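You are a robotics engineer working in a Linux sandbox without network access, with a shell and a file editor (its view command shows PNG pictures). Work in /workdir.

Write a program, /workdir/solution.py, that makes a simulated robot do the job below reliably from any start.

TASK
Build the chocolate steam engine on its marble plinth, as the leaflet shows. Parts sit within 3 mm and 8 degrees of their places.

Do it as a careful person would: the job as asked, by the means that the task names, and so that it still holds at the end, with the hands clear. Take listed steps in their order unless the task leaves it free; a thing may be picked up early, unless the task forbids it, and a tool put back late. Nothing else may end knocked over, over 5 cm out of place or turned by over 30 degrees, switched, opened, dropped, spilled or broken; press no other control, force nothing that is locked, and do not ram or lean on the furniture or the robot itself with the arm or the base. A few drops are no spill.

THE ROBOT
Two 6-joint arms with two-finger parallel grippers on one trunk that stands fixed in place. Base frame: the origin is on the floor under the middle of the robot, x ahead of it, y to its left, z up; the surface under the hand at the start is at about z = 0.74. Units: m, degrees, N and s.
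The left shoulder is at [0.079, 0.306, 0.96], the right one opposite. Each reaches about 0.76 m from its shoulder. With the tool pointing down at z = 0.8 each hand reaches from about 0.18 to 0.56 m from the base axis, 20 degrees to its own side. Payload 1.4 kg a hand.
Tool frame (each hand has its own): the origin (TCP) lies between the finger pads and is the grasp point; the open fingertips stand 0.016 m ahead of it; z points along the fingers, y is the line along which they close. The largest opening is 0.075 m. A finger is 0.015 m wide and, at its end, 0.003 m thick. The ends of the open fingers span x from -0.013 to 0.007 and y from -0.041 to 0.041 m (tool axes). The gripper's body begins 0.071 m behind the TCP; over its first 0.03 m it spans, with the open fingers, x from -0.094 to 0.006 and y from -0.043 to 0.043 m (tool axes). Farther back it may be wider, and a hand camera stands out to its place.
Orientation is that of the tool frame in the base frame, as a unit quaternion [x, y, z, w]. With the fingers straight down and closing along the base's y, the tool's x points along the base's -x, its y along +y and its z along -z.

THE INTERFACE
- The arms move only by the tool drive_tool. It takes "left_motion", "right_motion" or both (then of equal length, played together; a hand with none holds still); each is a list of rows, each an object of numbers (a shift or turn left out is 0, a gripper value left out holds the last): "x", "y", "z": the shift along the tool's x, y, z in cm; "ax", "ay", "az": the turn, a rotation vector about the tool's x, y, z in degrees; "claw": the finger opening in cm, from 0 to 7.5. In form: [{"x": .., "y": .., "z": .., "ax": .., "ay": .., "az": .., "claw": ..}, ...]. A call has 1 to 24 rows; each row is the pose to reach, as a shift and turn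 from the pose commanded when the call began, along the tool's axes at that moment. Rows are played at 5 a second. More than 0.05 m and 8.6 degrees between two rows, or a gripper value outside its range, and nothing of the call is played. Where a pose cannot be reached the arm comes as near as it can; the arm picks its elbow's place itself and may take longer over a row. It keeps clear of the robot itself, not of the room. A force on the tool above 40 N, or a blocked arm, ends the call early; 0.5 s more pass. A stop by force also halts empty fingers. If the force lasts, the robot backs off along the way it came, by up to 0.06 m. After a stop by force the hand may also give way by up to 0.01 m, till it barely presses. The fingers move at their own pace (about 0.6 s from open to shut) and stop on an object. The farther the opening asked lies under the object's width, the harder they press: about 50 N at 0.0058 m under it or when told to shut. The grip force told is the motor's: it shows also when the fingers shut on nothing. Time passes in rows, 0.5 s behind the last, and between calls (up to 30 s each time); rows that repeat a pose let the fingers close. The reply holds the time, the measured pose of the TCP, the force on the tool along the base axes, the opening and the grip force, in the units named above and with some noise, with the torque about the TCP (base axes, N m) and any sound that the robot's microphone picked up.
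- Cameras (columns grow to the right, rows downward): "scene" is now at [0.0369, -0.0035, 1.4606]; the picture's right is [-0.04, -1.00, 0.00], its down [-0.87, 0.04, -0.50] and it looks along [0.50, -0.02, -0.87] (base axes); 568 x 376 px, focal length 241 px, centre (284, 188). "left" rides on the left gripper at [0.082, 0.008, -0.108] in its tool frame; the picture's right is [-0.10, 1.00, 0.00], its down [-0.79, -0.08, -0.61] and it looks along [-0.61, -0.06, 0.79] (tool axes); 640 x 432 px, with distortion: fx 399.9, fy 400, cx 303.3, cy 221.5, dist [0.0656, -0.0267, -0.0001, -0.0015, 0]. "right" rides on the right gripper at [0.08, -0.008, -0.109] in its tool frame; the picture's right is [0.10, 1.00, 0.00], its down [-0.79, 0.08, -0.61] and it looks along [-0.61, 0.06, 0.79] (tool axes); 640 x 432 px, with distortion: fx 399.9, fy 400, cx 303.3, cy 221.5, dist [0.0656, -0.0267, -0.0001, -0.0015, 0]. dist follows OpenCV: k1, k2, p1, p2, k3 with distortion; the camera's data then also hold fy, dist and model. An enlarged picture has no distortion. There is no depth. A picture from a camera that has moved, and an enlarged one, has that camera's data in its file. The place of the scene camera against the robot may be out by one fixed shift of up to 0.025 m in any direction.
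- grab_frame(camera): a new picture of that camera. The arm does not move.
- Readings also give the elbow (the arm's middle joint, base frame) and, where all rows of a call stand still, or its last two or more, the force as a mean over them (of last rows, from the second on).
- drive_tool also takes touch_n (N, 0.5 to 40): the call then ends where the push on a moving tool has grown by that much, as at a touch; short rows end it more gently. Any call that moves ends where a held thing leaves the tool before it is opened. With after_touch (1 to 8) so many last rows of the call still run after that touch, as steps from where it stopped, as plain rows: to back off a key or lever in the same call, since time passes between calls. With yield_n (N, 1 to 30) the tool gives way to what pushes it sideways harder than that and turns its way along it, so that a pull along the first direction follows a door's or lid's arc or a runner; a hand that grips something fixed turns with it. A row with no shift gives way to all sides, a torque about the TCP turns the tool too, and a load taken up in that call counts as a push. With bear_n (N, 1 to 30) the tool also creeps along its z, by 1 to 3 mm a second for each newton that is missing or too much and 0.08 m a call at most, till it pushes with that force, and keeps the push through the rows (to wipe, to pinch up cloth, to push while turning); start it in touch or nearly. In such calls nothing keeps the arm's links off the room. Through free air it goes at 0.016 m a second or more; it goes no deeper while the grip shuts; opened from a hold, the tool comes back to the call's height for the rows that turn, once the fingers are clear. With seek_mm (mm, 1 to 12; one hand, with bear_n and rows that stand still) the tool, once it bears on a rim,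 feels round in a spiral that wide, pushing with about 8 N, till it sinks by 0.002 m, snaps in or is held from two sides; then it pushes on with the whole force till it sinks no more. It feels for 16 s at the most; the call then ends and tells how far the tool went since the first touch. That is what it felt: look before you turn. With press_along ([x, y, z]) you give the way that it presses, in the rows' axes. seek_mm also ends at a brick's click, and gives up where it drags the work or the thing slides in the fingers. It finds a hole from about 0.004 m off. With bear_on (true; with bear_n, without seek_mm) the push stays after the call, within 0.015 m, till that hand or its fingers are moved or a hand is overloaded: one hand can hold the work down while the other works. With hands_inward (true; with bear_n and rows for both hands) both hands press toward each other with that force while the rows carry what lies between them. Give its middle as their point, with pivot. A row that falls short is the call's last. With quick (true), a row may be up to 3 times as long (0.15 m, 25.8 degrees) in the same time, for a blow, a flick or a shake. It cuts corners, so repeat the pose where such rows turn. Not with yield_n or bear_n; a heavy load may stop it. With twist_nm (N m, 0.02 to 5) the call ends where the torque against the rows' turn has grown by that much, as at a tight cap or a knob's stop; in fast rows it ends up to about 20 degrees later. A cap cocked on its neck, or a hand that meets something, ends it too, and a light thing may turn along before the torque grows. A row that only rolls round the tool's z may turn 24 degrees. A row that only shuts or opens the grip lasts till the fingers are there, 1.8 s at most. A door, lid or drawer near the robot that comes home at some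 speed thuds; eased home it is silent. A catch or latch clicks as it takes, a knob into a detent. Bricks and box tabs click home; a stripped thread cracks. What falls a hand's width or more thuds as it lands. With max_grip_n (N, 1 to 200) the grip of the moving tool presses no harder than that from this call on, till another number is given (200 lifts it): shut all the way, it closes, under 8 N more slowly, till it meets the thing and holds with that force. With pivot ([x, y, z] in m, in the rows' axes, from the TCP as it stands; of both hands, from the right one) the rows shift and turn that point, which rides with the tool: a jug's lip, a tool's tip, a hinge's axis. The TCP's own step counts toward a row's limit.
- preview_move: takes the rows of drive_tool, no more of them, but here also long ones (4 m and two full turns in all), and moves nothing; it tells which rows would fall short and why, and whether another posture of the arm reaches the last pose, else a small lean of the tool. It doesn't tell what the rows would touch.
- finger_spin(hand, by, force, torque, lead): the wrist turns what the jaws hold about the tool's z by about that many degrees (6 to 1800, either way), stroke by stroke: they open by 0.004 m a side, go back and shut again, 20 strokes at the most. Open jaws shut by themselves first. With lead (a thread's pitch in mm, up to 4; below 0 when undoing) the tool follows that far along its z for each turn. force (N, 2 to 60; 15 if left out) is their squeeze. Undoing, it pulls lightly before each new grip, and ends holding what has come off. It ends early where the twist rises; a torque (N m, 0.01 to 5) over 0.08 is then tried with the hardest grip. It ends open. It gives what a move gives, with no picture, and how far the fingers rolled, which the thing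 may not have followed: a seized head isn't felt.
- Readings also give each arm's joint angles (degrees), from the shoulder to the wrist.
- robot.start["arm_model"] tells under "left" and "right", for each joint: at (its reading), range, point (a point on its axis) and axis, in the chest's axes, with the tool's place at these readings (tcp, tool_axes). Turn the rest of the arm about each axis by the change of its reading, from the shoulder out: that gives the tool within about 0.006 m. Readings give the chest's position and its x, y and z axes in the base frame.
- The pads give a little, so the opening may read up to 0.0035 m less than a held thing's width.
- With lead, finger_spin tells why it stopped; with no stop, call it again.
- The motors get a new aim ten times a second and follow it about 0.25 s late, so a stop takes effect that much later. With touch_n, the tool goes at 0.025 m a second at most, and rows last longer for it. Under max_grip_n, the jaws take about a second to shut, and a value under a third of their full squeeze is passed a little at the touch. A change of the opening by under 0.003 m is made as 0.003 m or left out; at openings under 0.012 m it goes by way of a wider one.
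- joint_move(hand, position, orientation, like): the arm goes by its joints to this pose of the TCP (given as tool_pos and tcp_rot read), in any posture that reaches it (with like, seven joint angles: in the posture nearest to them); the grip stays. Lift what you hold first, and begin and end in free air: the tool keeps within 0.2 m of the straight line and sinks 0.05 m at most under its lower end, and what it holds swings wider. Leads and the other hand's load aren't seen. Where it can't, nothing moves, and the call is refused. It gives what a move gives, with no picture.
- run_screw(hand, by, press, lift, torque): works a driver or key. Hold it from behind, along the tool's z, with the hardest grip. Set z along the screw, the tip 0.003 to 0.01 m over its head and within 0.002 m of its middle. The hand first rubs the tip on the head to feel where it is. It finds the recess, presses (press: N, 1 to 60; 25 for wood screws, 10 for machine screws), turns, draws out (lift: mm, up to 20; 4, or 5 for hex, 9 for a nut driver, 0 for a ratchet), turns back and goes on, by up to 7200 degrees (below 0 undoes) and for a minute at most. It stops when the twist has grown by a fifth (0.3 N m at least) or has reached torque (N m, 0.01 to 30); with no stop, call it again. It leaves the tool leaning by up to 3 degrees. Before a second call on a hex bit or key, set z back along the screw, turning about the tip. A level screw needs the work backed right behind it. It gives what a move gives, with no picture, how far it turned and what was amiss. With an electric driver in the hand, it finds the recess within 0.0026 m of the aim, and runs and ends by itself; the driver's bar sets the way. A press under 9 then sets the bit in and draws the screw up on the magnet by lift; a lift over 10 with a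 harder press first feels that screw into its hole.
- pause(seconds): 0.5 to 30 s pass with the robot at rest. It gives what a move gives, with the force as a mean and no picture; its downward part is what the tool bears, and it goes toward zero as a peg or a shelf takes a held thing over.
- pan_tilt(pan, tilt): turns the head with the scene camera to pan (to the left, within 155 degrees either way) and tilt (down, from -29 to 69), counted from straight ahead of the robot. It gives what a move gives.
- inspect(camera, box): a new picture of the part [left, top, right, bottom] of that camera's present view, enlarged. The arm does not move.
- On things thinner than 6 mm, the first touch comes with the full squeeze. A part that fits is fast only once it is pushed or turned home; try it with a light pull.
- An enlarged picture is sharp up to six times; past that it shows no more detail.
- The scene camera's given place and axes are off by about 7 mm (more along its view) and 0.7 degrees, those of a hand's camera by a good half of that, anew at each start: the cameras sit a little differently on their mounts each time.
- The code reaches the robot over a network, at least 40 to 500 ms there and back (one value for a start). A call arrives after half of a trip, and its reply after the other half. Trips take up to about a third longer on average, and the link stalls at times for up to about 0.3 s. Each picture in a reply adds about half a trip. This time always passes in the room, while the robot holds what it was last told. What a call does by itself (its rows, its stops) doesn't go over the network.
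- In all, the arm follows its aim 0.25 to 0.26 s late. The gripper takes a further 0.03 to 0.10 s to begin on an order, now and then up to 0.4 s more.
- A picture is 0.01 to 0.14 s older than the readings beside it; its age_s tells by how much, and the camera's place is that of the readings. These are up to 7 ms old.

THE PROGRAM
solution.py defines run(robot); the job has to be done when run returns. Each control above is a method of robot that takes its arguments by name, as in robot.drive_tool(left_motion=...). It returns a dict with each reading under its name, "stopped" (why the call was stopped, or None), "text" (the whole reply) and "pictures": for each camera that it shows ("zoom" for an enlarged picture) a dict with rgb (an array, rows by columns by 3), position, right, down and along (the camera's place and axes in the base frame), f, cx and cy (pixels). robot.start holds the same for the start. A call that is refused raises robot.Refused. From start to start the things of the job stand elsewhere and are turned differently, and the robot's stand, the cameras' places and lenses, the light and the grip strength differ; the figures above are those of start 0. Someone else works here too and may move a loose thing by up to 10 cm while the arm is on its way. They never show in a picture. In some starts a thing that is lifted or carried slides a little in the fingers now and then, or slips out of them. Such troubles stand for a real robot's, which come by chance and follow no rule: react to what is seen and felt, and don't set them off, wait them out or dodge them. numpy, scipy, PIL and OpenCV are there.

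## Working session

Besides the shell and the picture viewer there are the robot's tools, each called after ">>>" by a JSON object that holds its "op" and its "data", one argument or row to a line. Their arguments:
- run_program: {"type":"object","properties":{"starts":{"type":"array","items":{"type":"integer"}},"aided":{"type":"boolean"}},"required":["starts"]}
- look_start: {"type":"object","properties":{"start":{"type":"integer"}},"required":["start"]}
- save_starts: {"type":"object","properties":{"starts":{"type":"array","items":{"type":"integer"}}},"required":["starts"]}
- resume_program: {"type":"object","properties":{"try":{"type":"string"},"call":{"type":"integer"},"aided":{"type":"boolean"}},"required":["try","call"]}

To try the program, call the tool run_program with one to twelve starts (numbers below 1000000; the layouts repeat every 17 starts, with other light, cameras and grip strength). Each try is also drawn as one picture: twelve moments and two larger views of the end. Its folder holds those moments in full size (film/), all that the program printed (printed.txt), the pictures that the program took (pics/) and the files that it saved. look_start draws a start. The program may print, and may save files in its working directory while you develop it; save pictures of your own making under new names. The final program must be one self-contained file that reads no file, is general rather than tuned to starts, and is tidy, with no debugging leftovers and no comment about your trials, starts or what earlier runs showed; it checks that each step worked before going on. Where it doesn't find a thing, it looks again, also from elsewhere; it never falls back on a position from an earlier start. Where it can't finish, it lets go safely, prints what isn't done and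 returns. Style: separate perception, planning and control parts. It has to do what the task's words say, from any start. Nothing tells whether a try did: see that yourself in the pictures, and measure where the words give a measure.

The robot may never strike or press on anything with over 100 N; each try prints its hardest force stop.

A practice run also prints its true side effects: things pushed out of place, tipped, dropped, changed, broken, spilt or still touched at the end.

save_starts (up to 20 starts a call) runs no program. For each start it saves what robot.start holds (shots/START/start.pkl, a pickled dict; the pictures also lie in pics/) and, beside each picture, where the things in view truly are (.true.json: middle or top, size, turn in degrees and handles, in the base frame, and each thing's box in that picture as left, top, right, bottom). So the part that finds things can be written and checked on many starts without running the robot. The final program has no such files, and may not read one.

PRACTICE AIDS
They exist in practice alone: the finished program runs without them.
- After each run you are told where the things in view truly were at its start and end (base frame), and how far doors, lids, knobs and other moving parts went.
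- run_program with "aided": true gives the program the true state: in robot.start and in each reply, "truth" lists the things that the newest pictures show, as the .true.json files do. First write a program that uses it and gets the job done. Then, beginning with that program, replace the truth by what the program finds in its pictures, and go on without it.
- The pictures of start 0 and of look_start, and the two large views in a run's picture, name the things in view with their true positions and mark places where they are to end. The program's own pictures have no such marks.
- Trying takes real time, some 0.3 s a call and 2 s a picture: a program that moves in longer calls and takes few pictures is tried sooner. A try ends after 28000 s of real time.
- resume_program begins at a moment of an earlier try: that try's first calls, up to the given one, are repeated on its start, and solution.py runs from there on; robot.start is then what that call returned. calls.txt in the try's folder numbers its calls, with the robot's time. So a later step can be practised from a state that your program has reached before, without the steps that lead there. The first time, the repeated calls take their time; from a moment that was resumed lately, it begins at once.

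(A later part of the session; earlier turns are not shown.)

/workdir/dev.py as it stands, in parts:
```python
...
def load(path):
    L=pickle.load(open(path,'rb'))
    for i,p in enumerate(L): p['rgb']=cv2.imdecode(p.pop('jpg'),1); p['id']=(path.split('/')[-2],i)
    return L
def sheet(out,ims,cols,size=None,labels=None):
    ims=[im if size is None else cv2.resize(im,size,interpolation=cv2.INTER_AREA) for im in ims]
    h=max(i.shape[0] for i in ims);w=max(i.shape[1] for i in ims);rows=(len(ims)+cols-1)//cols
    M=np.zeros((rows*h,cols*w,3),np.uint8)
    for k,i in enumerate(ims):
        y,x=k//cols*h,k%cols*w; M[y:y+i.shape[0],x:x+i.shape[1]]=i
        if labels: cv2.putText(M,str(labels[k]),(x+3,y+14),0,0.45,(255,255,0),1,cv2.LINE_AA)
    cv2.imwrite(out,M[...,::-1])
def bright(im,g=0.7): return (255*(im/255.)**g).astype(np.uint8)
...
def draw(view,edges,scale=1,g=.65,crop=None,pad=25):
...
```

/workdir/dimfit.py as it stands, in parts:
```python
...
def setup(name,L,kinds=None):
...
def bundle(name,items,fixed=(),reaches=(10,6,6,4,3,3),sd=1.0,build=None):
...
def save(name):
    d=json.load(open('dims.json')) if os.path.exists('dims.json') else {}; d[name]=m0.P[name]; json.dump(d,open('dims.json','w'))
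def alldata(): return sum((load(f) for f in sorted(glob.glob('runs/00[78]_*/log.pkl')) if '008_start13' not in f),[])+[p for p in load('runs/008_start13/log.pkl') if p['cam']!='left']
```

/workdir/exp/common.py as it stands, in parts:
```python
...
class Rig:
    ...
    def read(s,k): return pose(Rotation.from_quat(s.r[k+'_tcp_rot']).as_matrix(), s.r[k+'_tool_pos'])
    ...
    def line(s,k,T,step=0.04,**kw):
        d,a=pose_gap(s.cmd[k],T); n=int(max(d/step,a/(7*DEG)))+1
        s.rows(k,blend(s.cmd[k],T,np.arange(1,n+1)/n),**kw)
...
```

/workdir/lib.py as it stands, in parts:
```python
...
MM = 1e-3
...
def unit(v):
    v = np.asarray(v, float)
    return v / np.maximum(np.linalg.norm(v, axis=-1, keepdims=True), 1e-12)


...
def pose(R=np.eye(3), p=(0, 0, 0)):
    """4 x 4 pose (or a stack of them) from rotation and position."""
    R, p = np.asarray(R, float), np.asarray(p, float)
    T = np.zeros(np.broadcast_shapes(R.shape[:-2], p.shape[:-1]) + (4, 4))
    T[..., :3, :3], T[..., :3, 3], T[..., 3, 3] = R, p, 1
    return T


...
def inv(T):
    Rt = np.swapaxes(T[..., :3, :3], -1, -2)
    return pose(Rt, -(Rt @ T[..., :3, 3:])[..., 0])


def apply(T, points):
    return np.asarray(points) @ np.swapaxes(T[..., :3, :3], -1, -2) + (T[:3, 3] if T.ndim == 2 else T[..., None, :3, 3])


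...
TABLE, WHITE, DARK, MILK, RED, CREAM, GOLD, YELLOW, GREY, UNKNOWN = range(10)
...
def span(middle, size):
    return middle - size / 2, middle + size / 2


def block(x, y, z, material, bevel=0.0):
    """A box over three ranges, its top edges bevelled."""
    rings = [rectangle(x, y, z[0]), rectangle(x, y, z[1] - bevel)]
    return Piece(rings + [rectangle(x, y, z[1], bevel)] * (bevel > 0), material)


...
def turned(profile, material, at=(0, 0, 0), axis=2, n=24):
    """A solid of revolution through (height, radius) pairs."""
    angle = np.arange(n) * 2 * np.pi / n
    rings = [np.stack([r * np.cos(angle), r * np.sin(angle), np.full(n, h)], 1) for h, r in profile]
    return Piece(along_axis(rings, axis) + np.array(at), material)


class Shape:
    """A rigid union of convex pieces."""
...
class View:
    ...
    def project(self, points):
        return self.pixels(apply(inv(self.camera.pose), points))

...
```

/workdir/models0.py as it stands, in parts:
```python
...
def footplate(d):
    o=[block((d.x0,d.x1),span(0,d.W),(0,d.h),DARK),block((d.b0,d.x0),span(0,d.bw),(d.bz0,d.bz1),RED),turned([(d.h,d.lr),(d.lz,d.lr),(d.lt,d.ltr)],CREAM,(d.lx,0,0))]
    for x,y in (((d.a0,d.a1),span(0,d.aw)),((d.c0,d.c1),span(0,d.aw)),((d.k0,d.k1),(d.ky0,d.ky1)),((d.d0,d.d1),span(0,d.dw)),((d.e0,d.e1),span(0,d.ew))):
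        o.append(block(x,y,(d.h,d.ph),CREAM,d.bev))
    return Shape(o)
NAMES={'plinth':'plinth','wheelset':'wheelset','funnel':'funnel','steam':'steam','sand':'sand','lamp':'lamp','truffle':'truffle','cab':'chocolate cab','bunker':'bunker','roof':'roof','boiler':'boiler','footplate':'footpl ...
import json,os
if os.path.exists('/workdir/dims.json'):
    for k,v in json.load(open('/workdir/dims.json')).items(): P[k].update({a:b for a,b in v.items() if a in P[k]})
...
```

View /workdir/tmp/a.png

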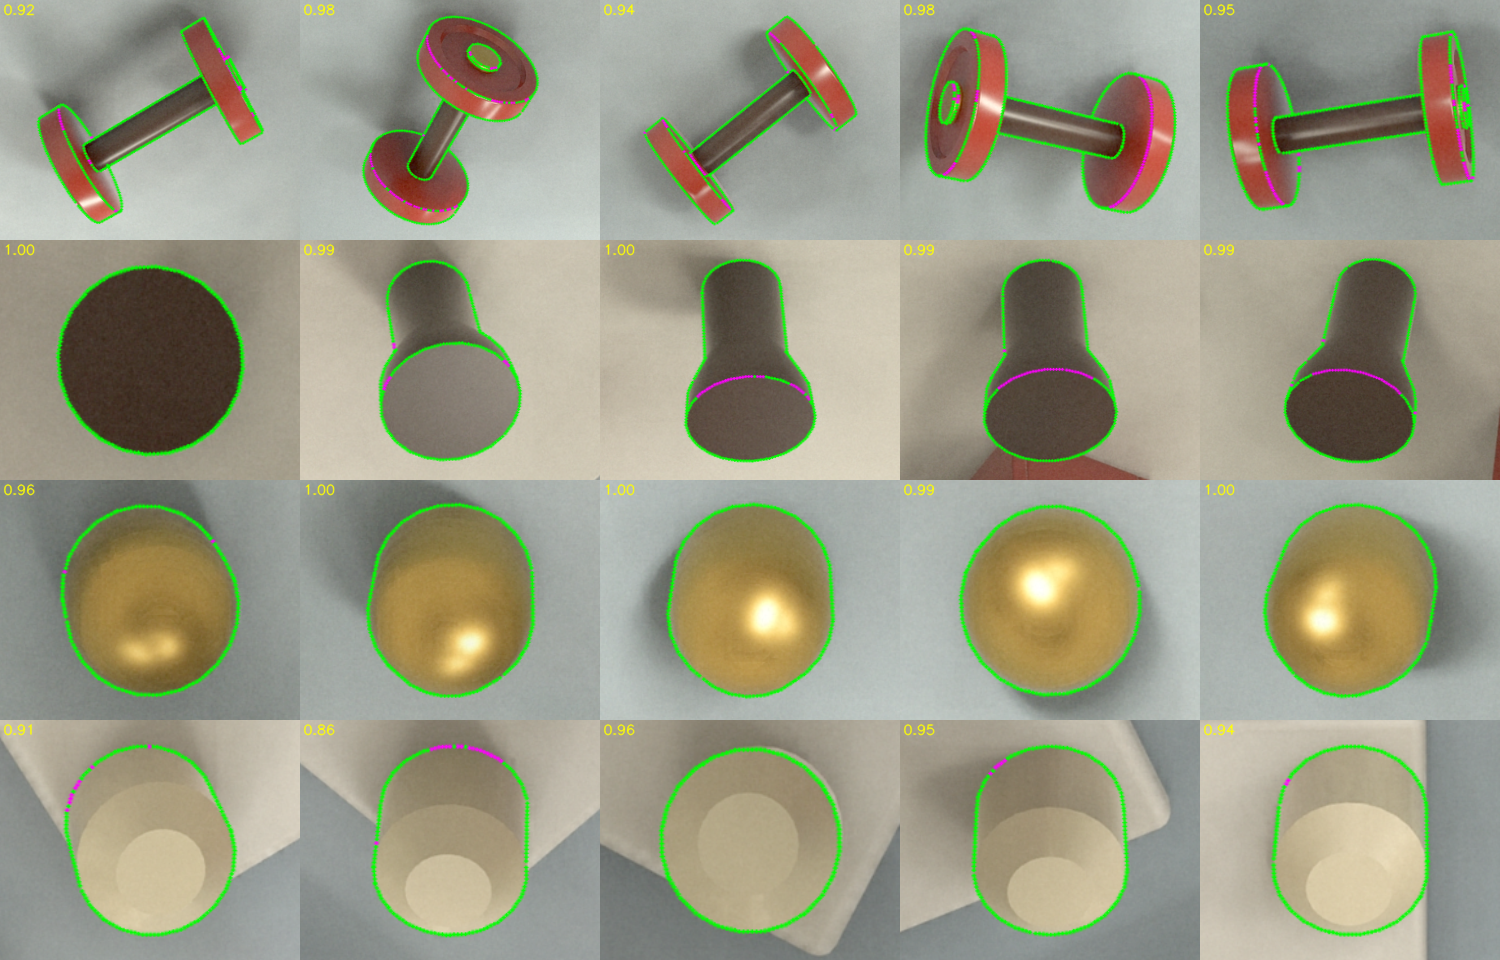

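View /workdir/tmp/b.png

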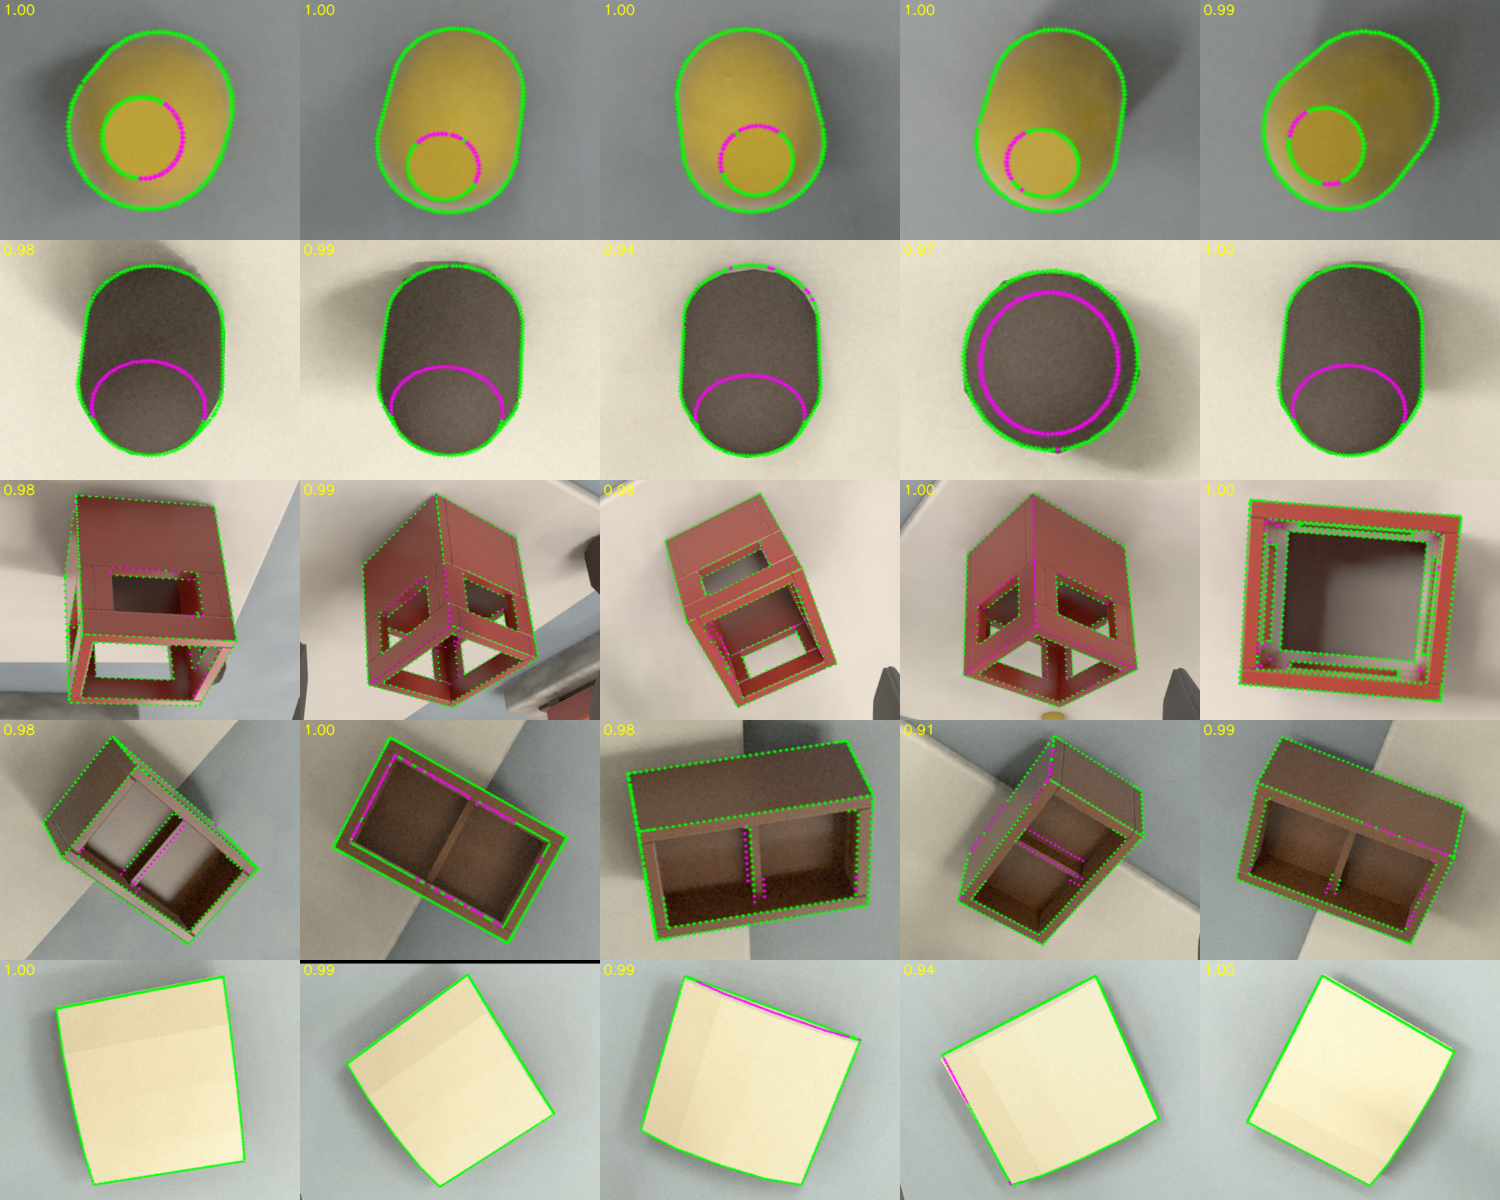

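```bash
cd /workdir && cat > tmp/t.py <<'EOF'
from dimfit import *
L=alldata()
for name in ('wheelset','funnel','steam','sand','lamp','truffle','cab','bunker','roof'):
    it=setup(name,L); bundle(name,it); save(name)
    if name=='cab':
        out=[]
        for v,b,_ in it:
            c=v.project(apply(b.pose,[0,0,.028])); eye=unit(apply(inv(b.pose),v.camera.pose[:3,3]))
            if eye[2]>.85:
                im=cv2.getRectSubPix(v.rgb,(300,300),tuple(c)); out.append(cv2.resize(bright(im,.45),(480,480),interpolation=cv2.INTER_CUBIC))
        sheet('tmp/a.png',out[:9],3)
ims=[bright(p['rgb'],.6) for p in L if isinstance(p['tag'],tuple) and p['tag'][0]=='zoom' and 'footplate' in p['tag'][1]['name']]
sheet('tmp/b.png',ims,2)
EOF
python3 -c "exec(open('tmp/t.py').read())" >/dev/null
```

```text
(no output)
```

View /workdir/tmp/a.png

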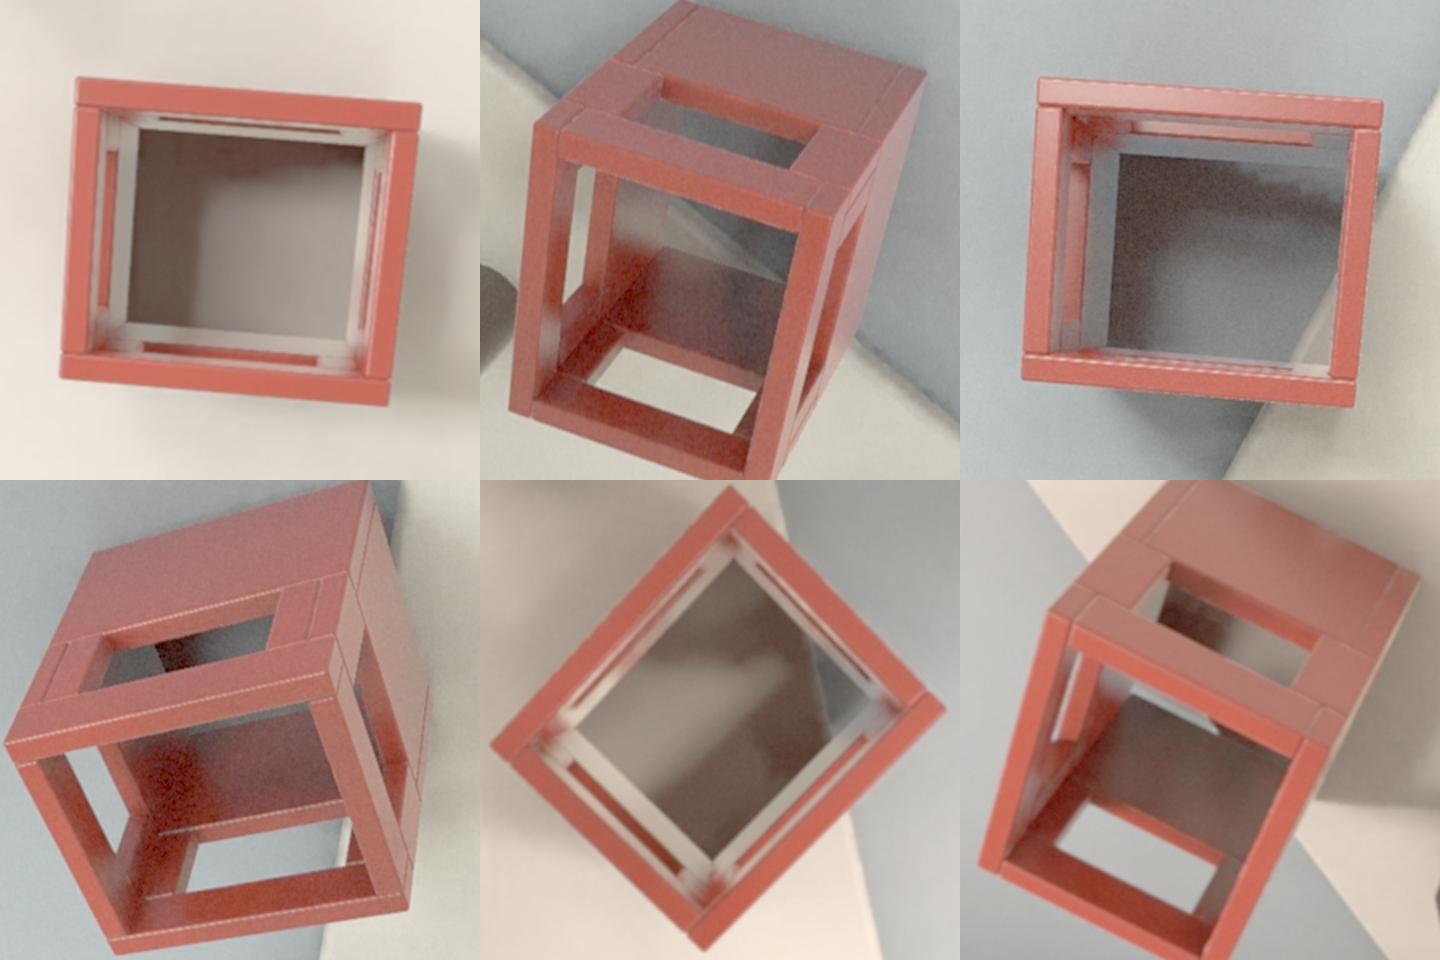

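View /workdir/tmp/b.png

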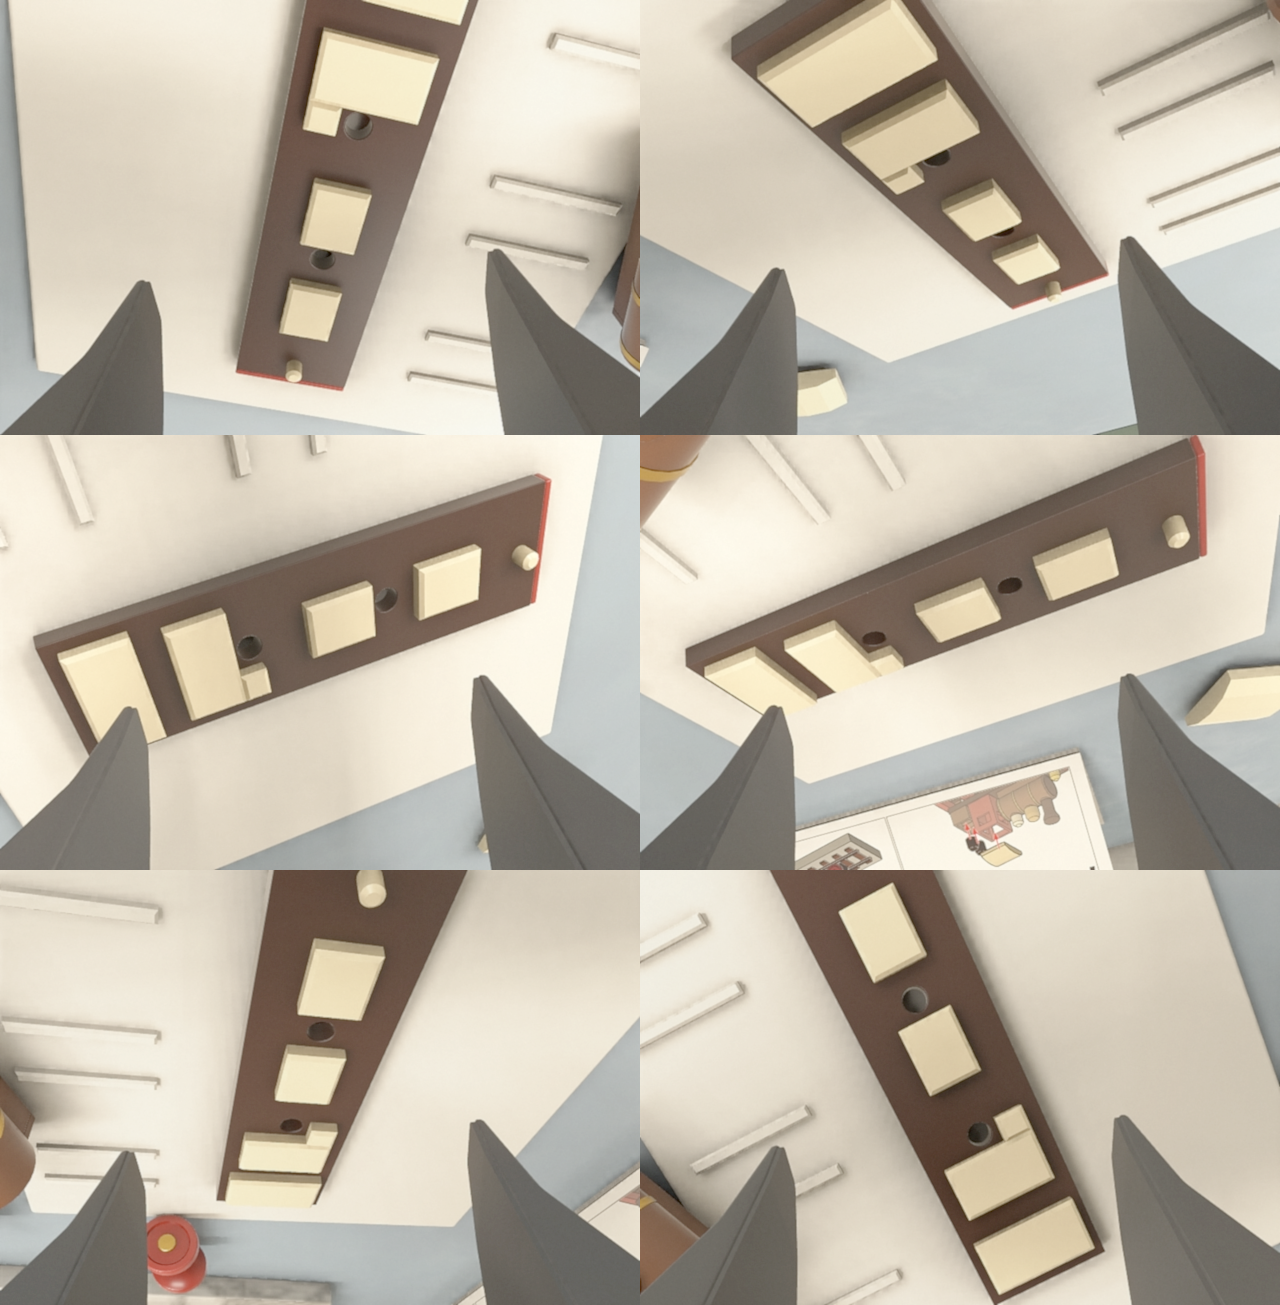

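```bash
cd /workdir && python3 - <<'EOF'
import re,json
s=open('models0.py').read()
s=s.replace("""        o.append(block(x,y,(d.h,d.ph),CREAM,d.bev))
""","""        o.append(block(x,y,(d.h,d.ph),CREAM,d.bev))
    o+=[turned([(d.h-1,d.hr),(d.h+.02,d.hr)],GREY,(x,0,0)) for x in (d.h0,d.h1)]
""")
s=s.replace("NAMES={","""P['cab2']=dict(lx=42,ly=48,t=4,h=56,**{f'{a}{i}':v for i in range(4) for a,v in (('lo',30),('hi',47),('a',-12.5 if i<2 else -14.5),('b',12.5 if i<2 else 14.5))})
def cab2(d):
    o=[];g=lambda a,i:getattr(d,f'{a}{i}')
    for j,s in enumerate((-1,1)):
        xs=sorted((s*d.lx/2,s*(d.lx/2-d.t))); ys=sorted((s*d.ly/2,s*(d.ly/2-d.t)))
        i=j; o+=[block(span(0,d.lx),ys,(0,g('lo',i)),RED),block(span(0,d.lx),ys,(g('hi',i),d.h),RED),block((-d.lx/2,g('a',i)),ys,(25,50),RED),block((g('b',i),d.lx/2),ys,(25,50),RED)]
        i=j+2; o+=[block(xs,span(0,d.ly),(0,g('lo',i)),RED),block(xs,span(0,d.ly),(g('hi',i),d.h),RED),block(xs,(-d.ly/2,g('a',i)),(25,50),RED),block(xs,(g('b',i),d.ly/2),(25,50),RED)]
    return Shape(o)
NAMES={'cab2':'chocolate cab',""")
open('models0.py','w').write(s)
d=json.load(open('dims.json')); d['footplate'].update(x0=-99,a0=-68,a1=-43,c0=-21,c1=5,h0=-31,h1=28,hr=4.8,lt=18,ltr=2,lz=16.3); json.dump(d,open('dims.json','w'))
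EOF
cat > tmp/t.py <<'EOF'
from dimfit import *
L=alldata()
it=setup('cab2',L); bundle('cab2',it,fixed=('lx','ly','h'))
it=setup('footplate',L,('zoom',)); bundle('footplate',it,fixed=('W','b0','bz0','lt','x1'),reaches=(14,14,10,10,6,6,4,3,3),sd=3)
sheet('tmp/a.png',[draw(v,v.e,1) for v,b,_ in it],2); save('footplate')
EOF
python3 -c "exec(open('tmp/t.py').read())"
```

```text
cab2 17 t=3.81 lo0=29.77 hi0=47.52 a0=-12.28 b0=12.33 lo1=29.80 hi1=47.50 a1=-12.37 b1=12.42 lo2=29.83 hi2=47.46 a2=-14.36 b2=14.32 lo3=29.88 hi3=47.42 a3=-14.33 b3=14.43
   quality [0.98 0.99 0.99 1.   1.   1.   0.98 0.98 0.81 0.91 0.98 0.99 1.   0.99 0.98 0.98 0.97]
footplate 6 x0=-100.14 h=8.90 bw=54.00? bz1=8.87 lx=-90.04 lr=3.72 lz=16.37? ltr=3.62 a0=-67.96 a1=-43.04 c0=-20.75 c1=4.96 aw=22.40 ph=15.18 bev=1.68 k0=26.14 k1=35.71 ky0=8.05 ky1=19.84 d0=36.79 d1=59.53 dw=39.60 e0=70.99 e1=95.31 ew=45.59 h0=-28.65 h1=29.86 hr=4.91
   quality [0.98 0.96 0.96 0.89 0.74 0.99]
```

View /workdir/tmp/a.png

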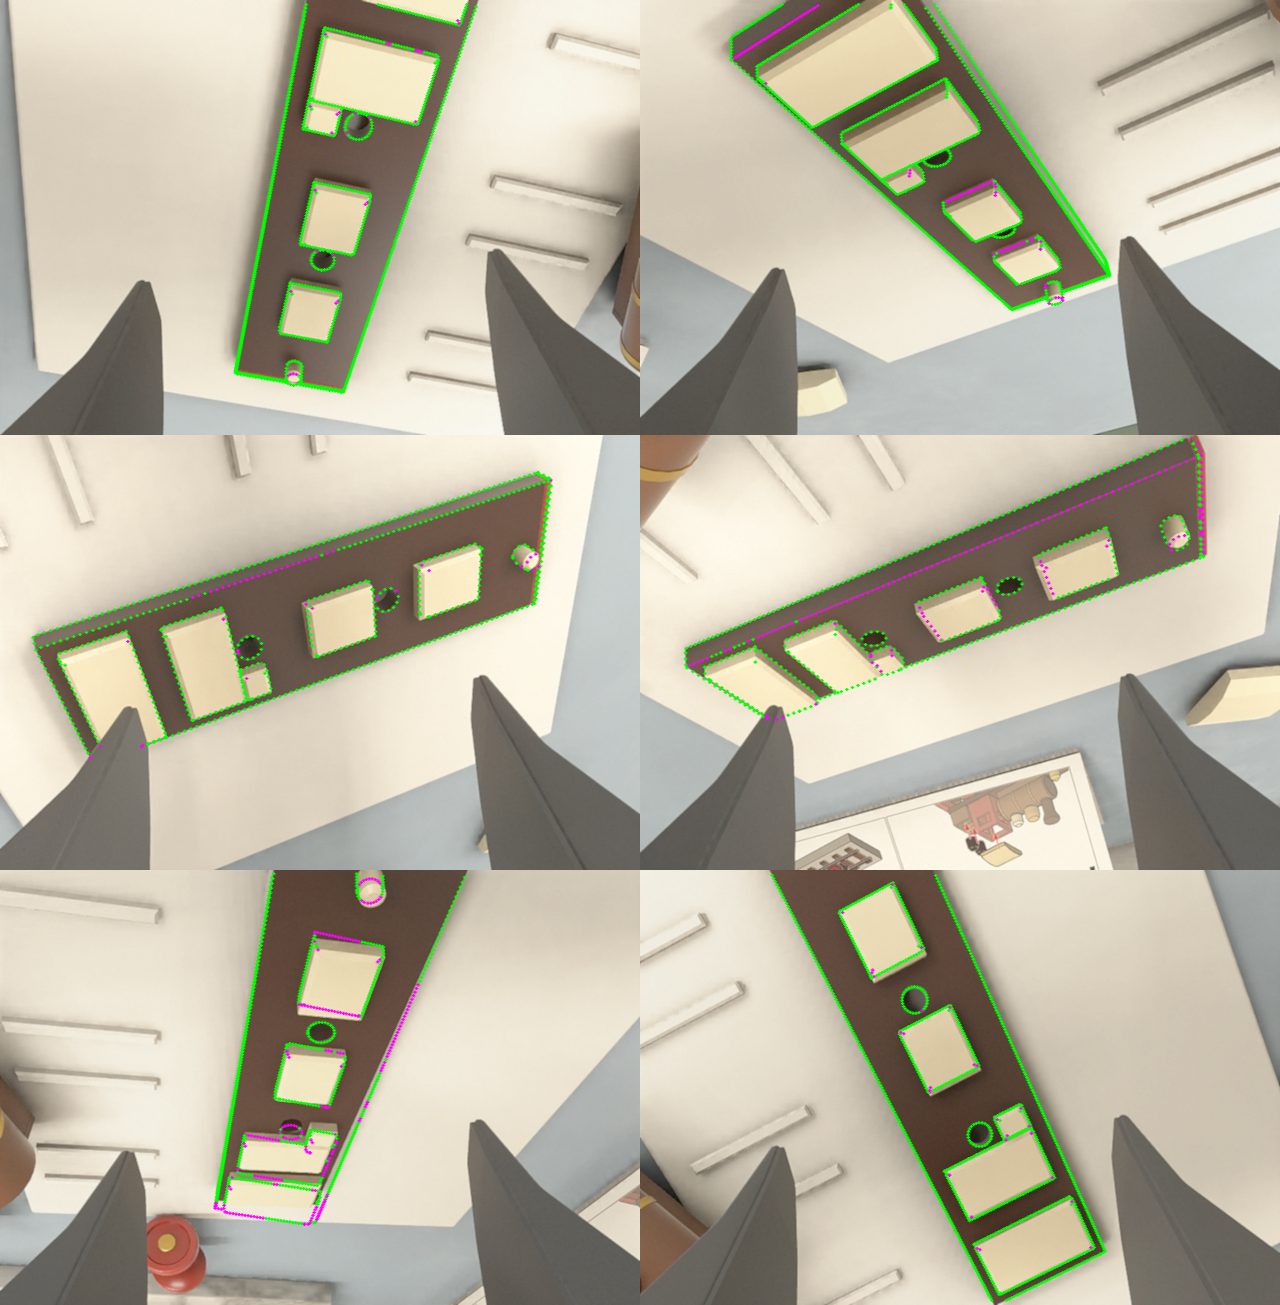

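```bash
cd /workdir && cat > tmp/t.py <<'EOF'
from dimfit import *
L=alldata()
it=setup('footplate',L,('zoom',))
out=[]
for k in (0,2,3,5):
    v,b,_=it[k]
    for z in (15.1,):
        s=7; xs,ys=np.meshgrid(np.arange(-105,105,1/s),np.arange(-30,30,1/s))
        px=v.project(apply(b.pose,np.stack([xs,ys,xs*0+z],-1).reshape(-1,3)*MM)).reshape(xs.shape+(2,)).astype(np.float32)
        im=cv2.remap(v.rgb,px,None,cv2.INTER_CUBIC); im=np.ascontiguousarray(im[60:-30])
        for x in range(-100,101,5):
            u=int((x+105)*s); cv2.line(im,(u,145),(u,155) if x%10 else (u,165),(255,0,0),1)
            if x%10==0: cv2.putText(im,str(x),(u-10,140),0,.35,(0,0,255),1)
        out.append(im)
sheet('tmp/a.png',out,1)
EOF
python3 -c "exec(open('tmp/t.py').read())"
```

```text
(no output)
```

View /workdir/tmp/a.png

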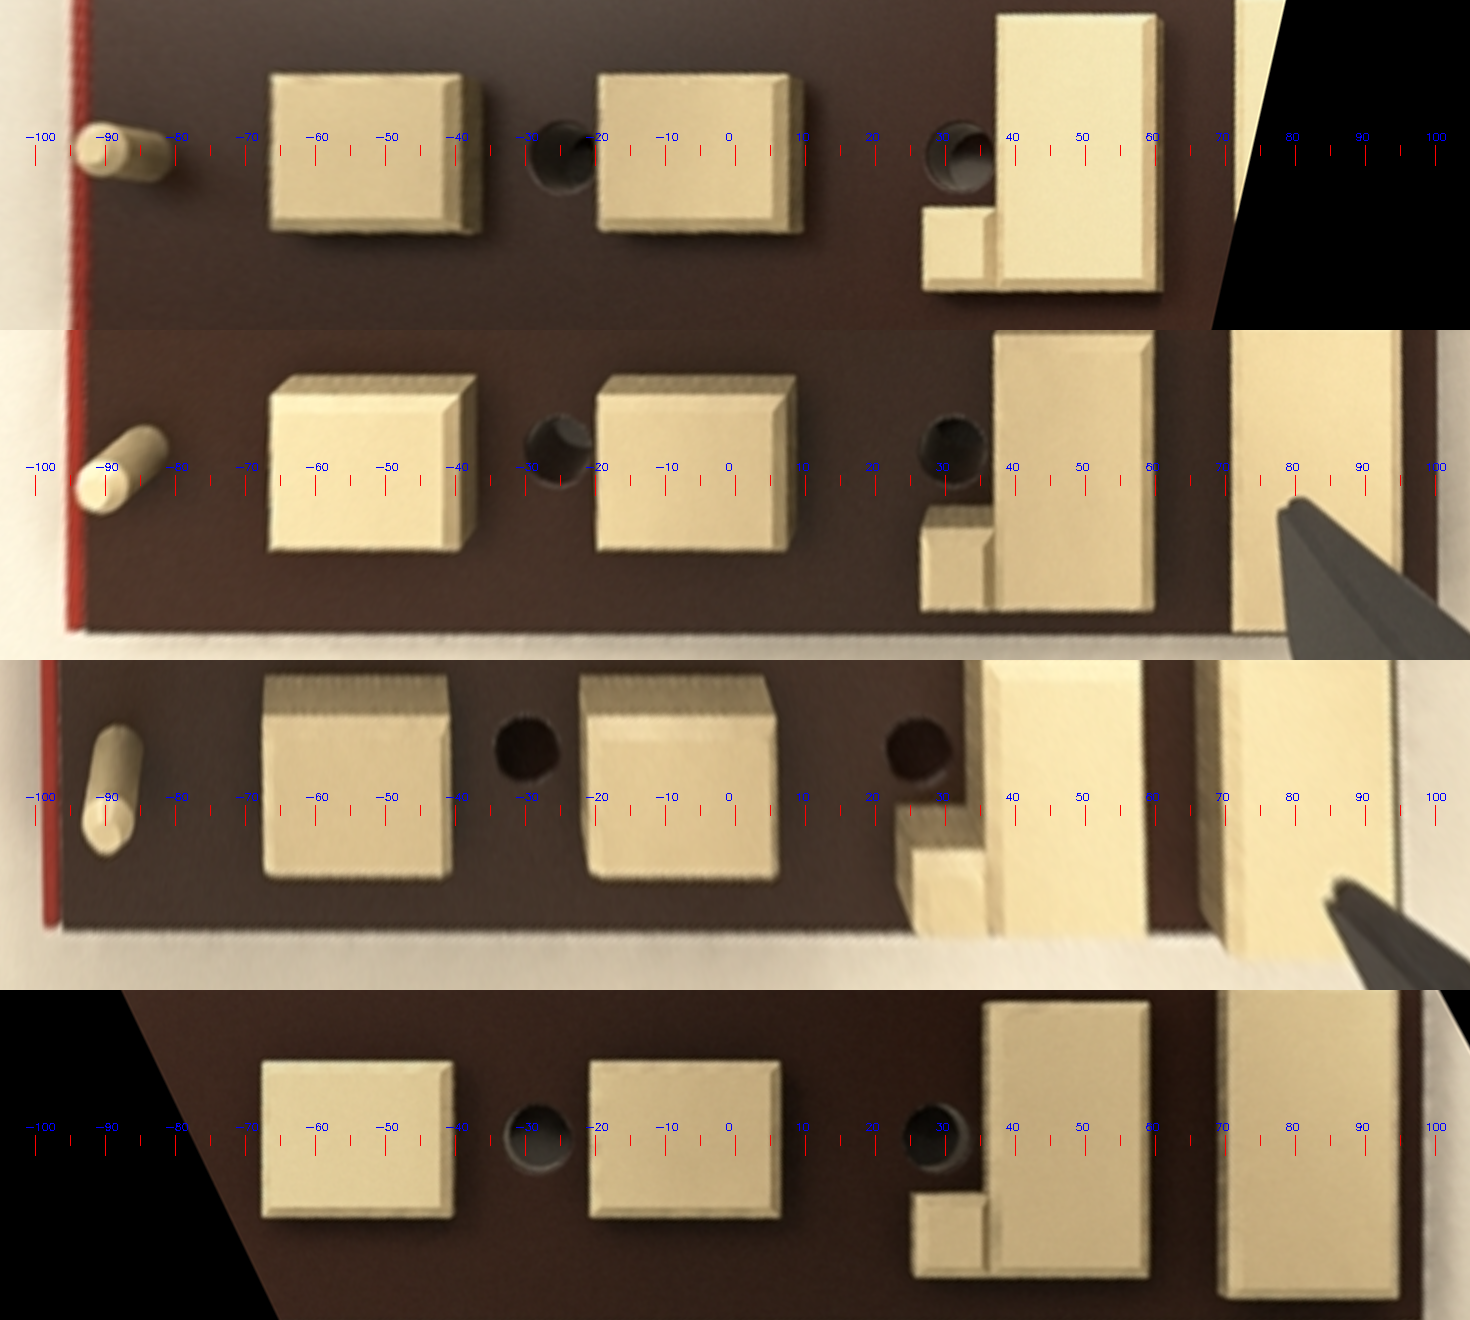

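```bash
cd /workdir && python3 - <<'EOF'
import json
d=json.load(open('dims.json')); d['footplate'].update(x0=-99,a0=-67.3,a1=-39.8,c0=-20.2,c1=7.2,lx=-89,lt=18,ltr=2.2,lz=16.5,lr=3.7,k1=37); json.dump(d,open('dims.json','w'))
EOF
cat > tmp/t.py <<'EOF'
from dimfit import *
L=alldata()
it=setup('footplate',L,('zoom','full'))
bundle('footplate',it,fixed=('W','b0','bz0','lt','x1','lz','ltr','bw'),reaches=(6,6,4,3,3),sd=1)
it=[i for i in it if i[0].q>.9]
bundle('footplate',it,fixed=('W','b0','bz0','lt','x1','lz','ltr','bw'),reaches=(4,3,3),sd=1)
bundle('footplate',it,fixed=('b0','bz0','lt','x1','lz','ltr'),reaches=(4,3,3),sd=1)
save('footplate')
it=setup('plinth',L,('full',)); bundle('plinth',it,fixed=('L','W')); it=[i for i in it if i[0].q>.8];bundle('plinth',it,fixed=('L',),reaches=(3,3,3))
it=setup('boiler',L,('zoom',)); bundle('boiler',it,fixed=('x1','pt'));it=[i for i in it if i[0].q>.8]; bundle('boiler',it,fixed=('x1','pt'),reaches=(3,3))
EOF
python3 -c "exec(open('tmp/t.py').read())"
```

```text
footplate 12 x0=-101.08 h=8.76 bz1=8.81 lx=-89.75 lr=3.64 a0=-67.76 a1=-40.51 c0=-20.47 c1=6.77 aw=22.32 ph=15.15 bev=1.61 k0=26.34 k1=37.00 ky0=8.00 ky1=19.82 d0=36.99 d1=59.54 dw=39.53 e0=71.16 e1=95.29 ew=45.44 h0=-28.38 h1=30.11 hr=4.90
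   quality [0.96 0.98 0.95 0.99 0.96 0.98 0.98 0.98 0.97 0.98 0.99 1.  ]
footplate 12 x0=-101.09 h=8.76 bz1=8.81 lx=-89.76 lr=3.64 a0=-67.78 a1=-40.53 c0=-20.48 c1=6.77 aw=22.32 ph=15.13 bev=1.59 k0=26.33 k1=36.98 ky0=8.01 ky1=19.81 d0=36.98 d1=59.54 dw=39.52 e0=71.15 e1=95.29 ew=45.44 h0=-28.38 h1=30.11 hr=4.91
   quality [0.96 0.98 0.95 0.99 0.96 0.98 0.98 0.98 0.97 0.98 0.99 1.  ]
footplate 12 x0=-100.98 W=53.72 h=8.82 bw=53.57? bz1=8.73 lx=-89.58 lr=3.65 a0=-67.49 a1=-40.29 c0=-20.27 c1=6.93 aw=22.26 ph=15.23 bev=1.67 k0=26.47 k1=37.07 ky0=7.98 ky1=19.74 d0=37.09 d1=59.58 dw=39.37 e0=71.18 e1=95.27 ew=45.27 h0=-28.14 h1=30.22 hr=4.90
   quality [0.96 0.99 0.95 0.99 0.96 0.98 0.98 0.99 0.97 0.99 0.99 1.  ]
plinth 42 h=18.83 sw=11.87 sl=80.12 sh=21.61 sp=30.17 s0=0.05 r0=-118.19 r1=118.14 ry=22.62 rw=7.20 rh=25.98 a0=-56.27 a1=-8.16 a2=56.25 gap=10.58 pt=6.24 py=17.18 ph=44.10 pr=47.66 p0=-32.34 p1=26.02 pw=15.70 pl=13.88 pz=61.84 pegr=4.20 pegz=68.93 b0=109.07 b1=118.41 by=29.60 bz0=26.84 bz1=41.08
   quality [0.91 0.94 0.92 0.95 0.95 0.89 0.89 0.93 0.94 0.92 0.94 0.92 0.93 0.92 0.89 0.92 0.9  0.88 0.88 0.91 0.87 0.89 0.87 0.6  0.91 0.94 0.96 0.91 0.9  0.89 0.85 0.9  0.9  0.87 0.89 0.88 0.86 0.92 0.9
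 0.9  0.88 0.92]
plinth 41 W=109.45 h=18.33 sw=11.86 sl=79.93 sh=21.02 sp=30.12 s0=0.01 r0=-118.05 r1=117.96 ry=22.57 rw=7.17 rh=25.39 a0=-56.21 a1=-8.18 a2=56.10 gap=10.57 pt=6.24 py=17.14 ph=43.47 pr=46.96 p0=-32.32 p1=25.96 pw=15.68 pl=13.84 pz=61.15 pegr=4.19 pegz=68.21 b0=108.83 b1=118.21 by=29.51 bz0=26.23 bz1=40.41
   quality [0.93 0.95 0.91 0.95 0.95 0.9  0.9  0.93 0.94 0.94 0.94 0.9  0.94 0.92 0.9  0.91 0.91 0.89 0.89 0.93 0.86 0.9  0.87 0.92 0.94 0.97 0.92 0.91 0.9  0.86 0.92 0.87 0.87 0.89 0.88 0.86 0.91 0.89 0.9
 0.86 0.91]
boiler 12 R=20.93 zc=25.76 x0=-46.09? c=1.31 dr=17.06 dx=-46.81? s0=-42.24? s1=41.18 sw=31.01 sh=11.37? g0=-17.88 g1=12.22 g2=41.34 gw=3.10 gr=21.54 p0=-32.41? p1=-2.31 p2=26.84 br=9.50 bz=47.72 pr=3.63 pz=55.31 ptr=1.96
   quality [0.93 0.91 0.97 0.99 0.94 0.93 0.93 0.96 0.97 0.99 0.98 0.95]
boiler 12 R=20.95 zc=25.80 x0=-46.18? c=1.30 dr=17.08 dx=-46.90? s0=-42.32? s1=41.18 sw=31.04 sh=11.35? g0=-17.95 g1=12.19 g2=41.34 gw=3.10 gr=21.56 p0=-32.49 p1=-2.35 p2=26.82 br=9.51 bz=47.78 pr=3.63 pz=55.39 ptr=2.06
   quality [0.92 0.91 0.97 0.98 0.94 0.93 0.94 0.96 0.98 0.99 0.98 0.95]
```

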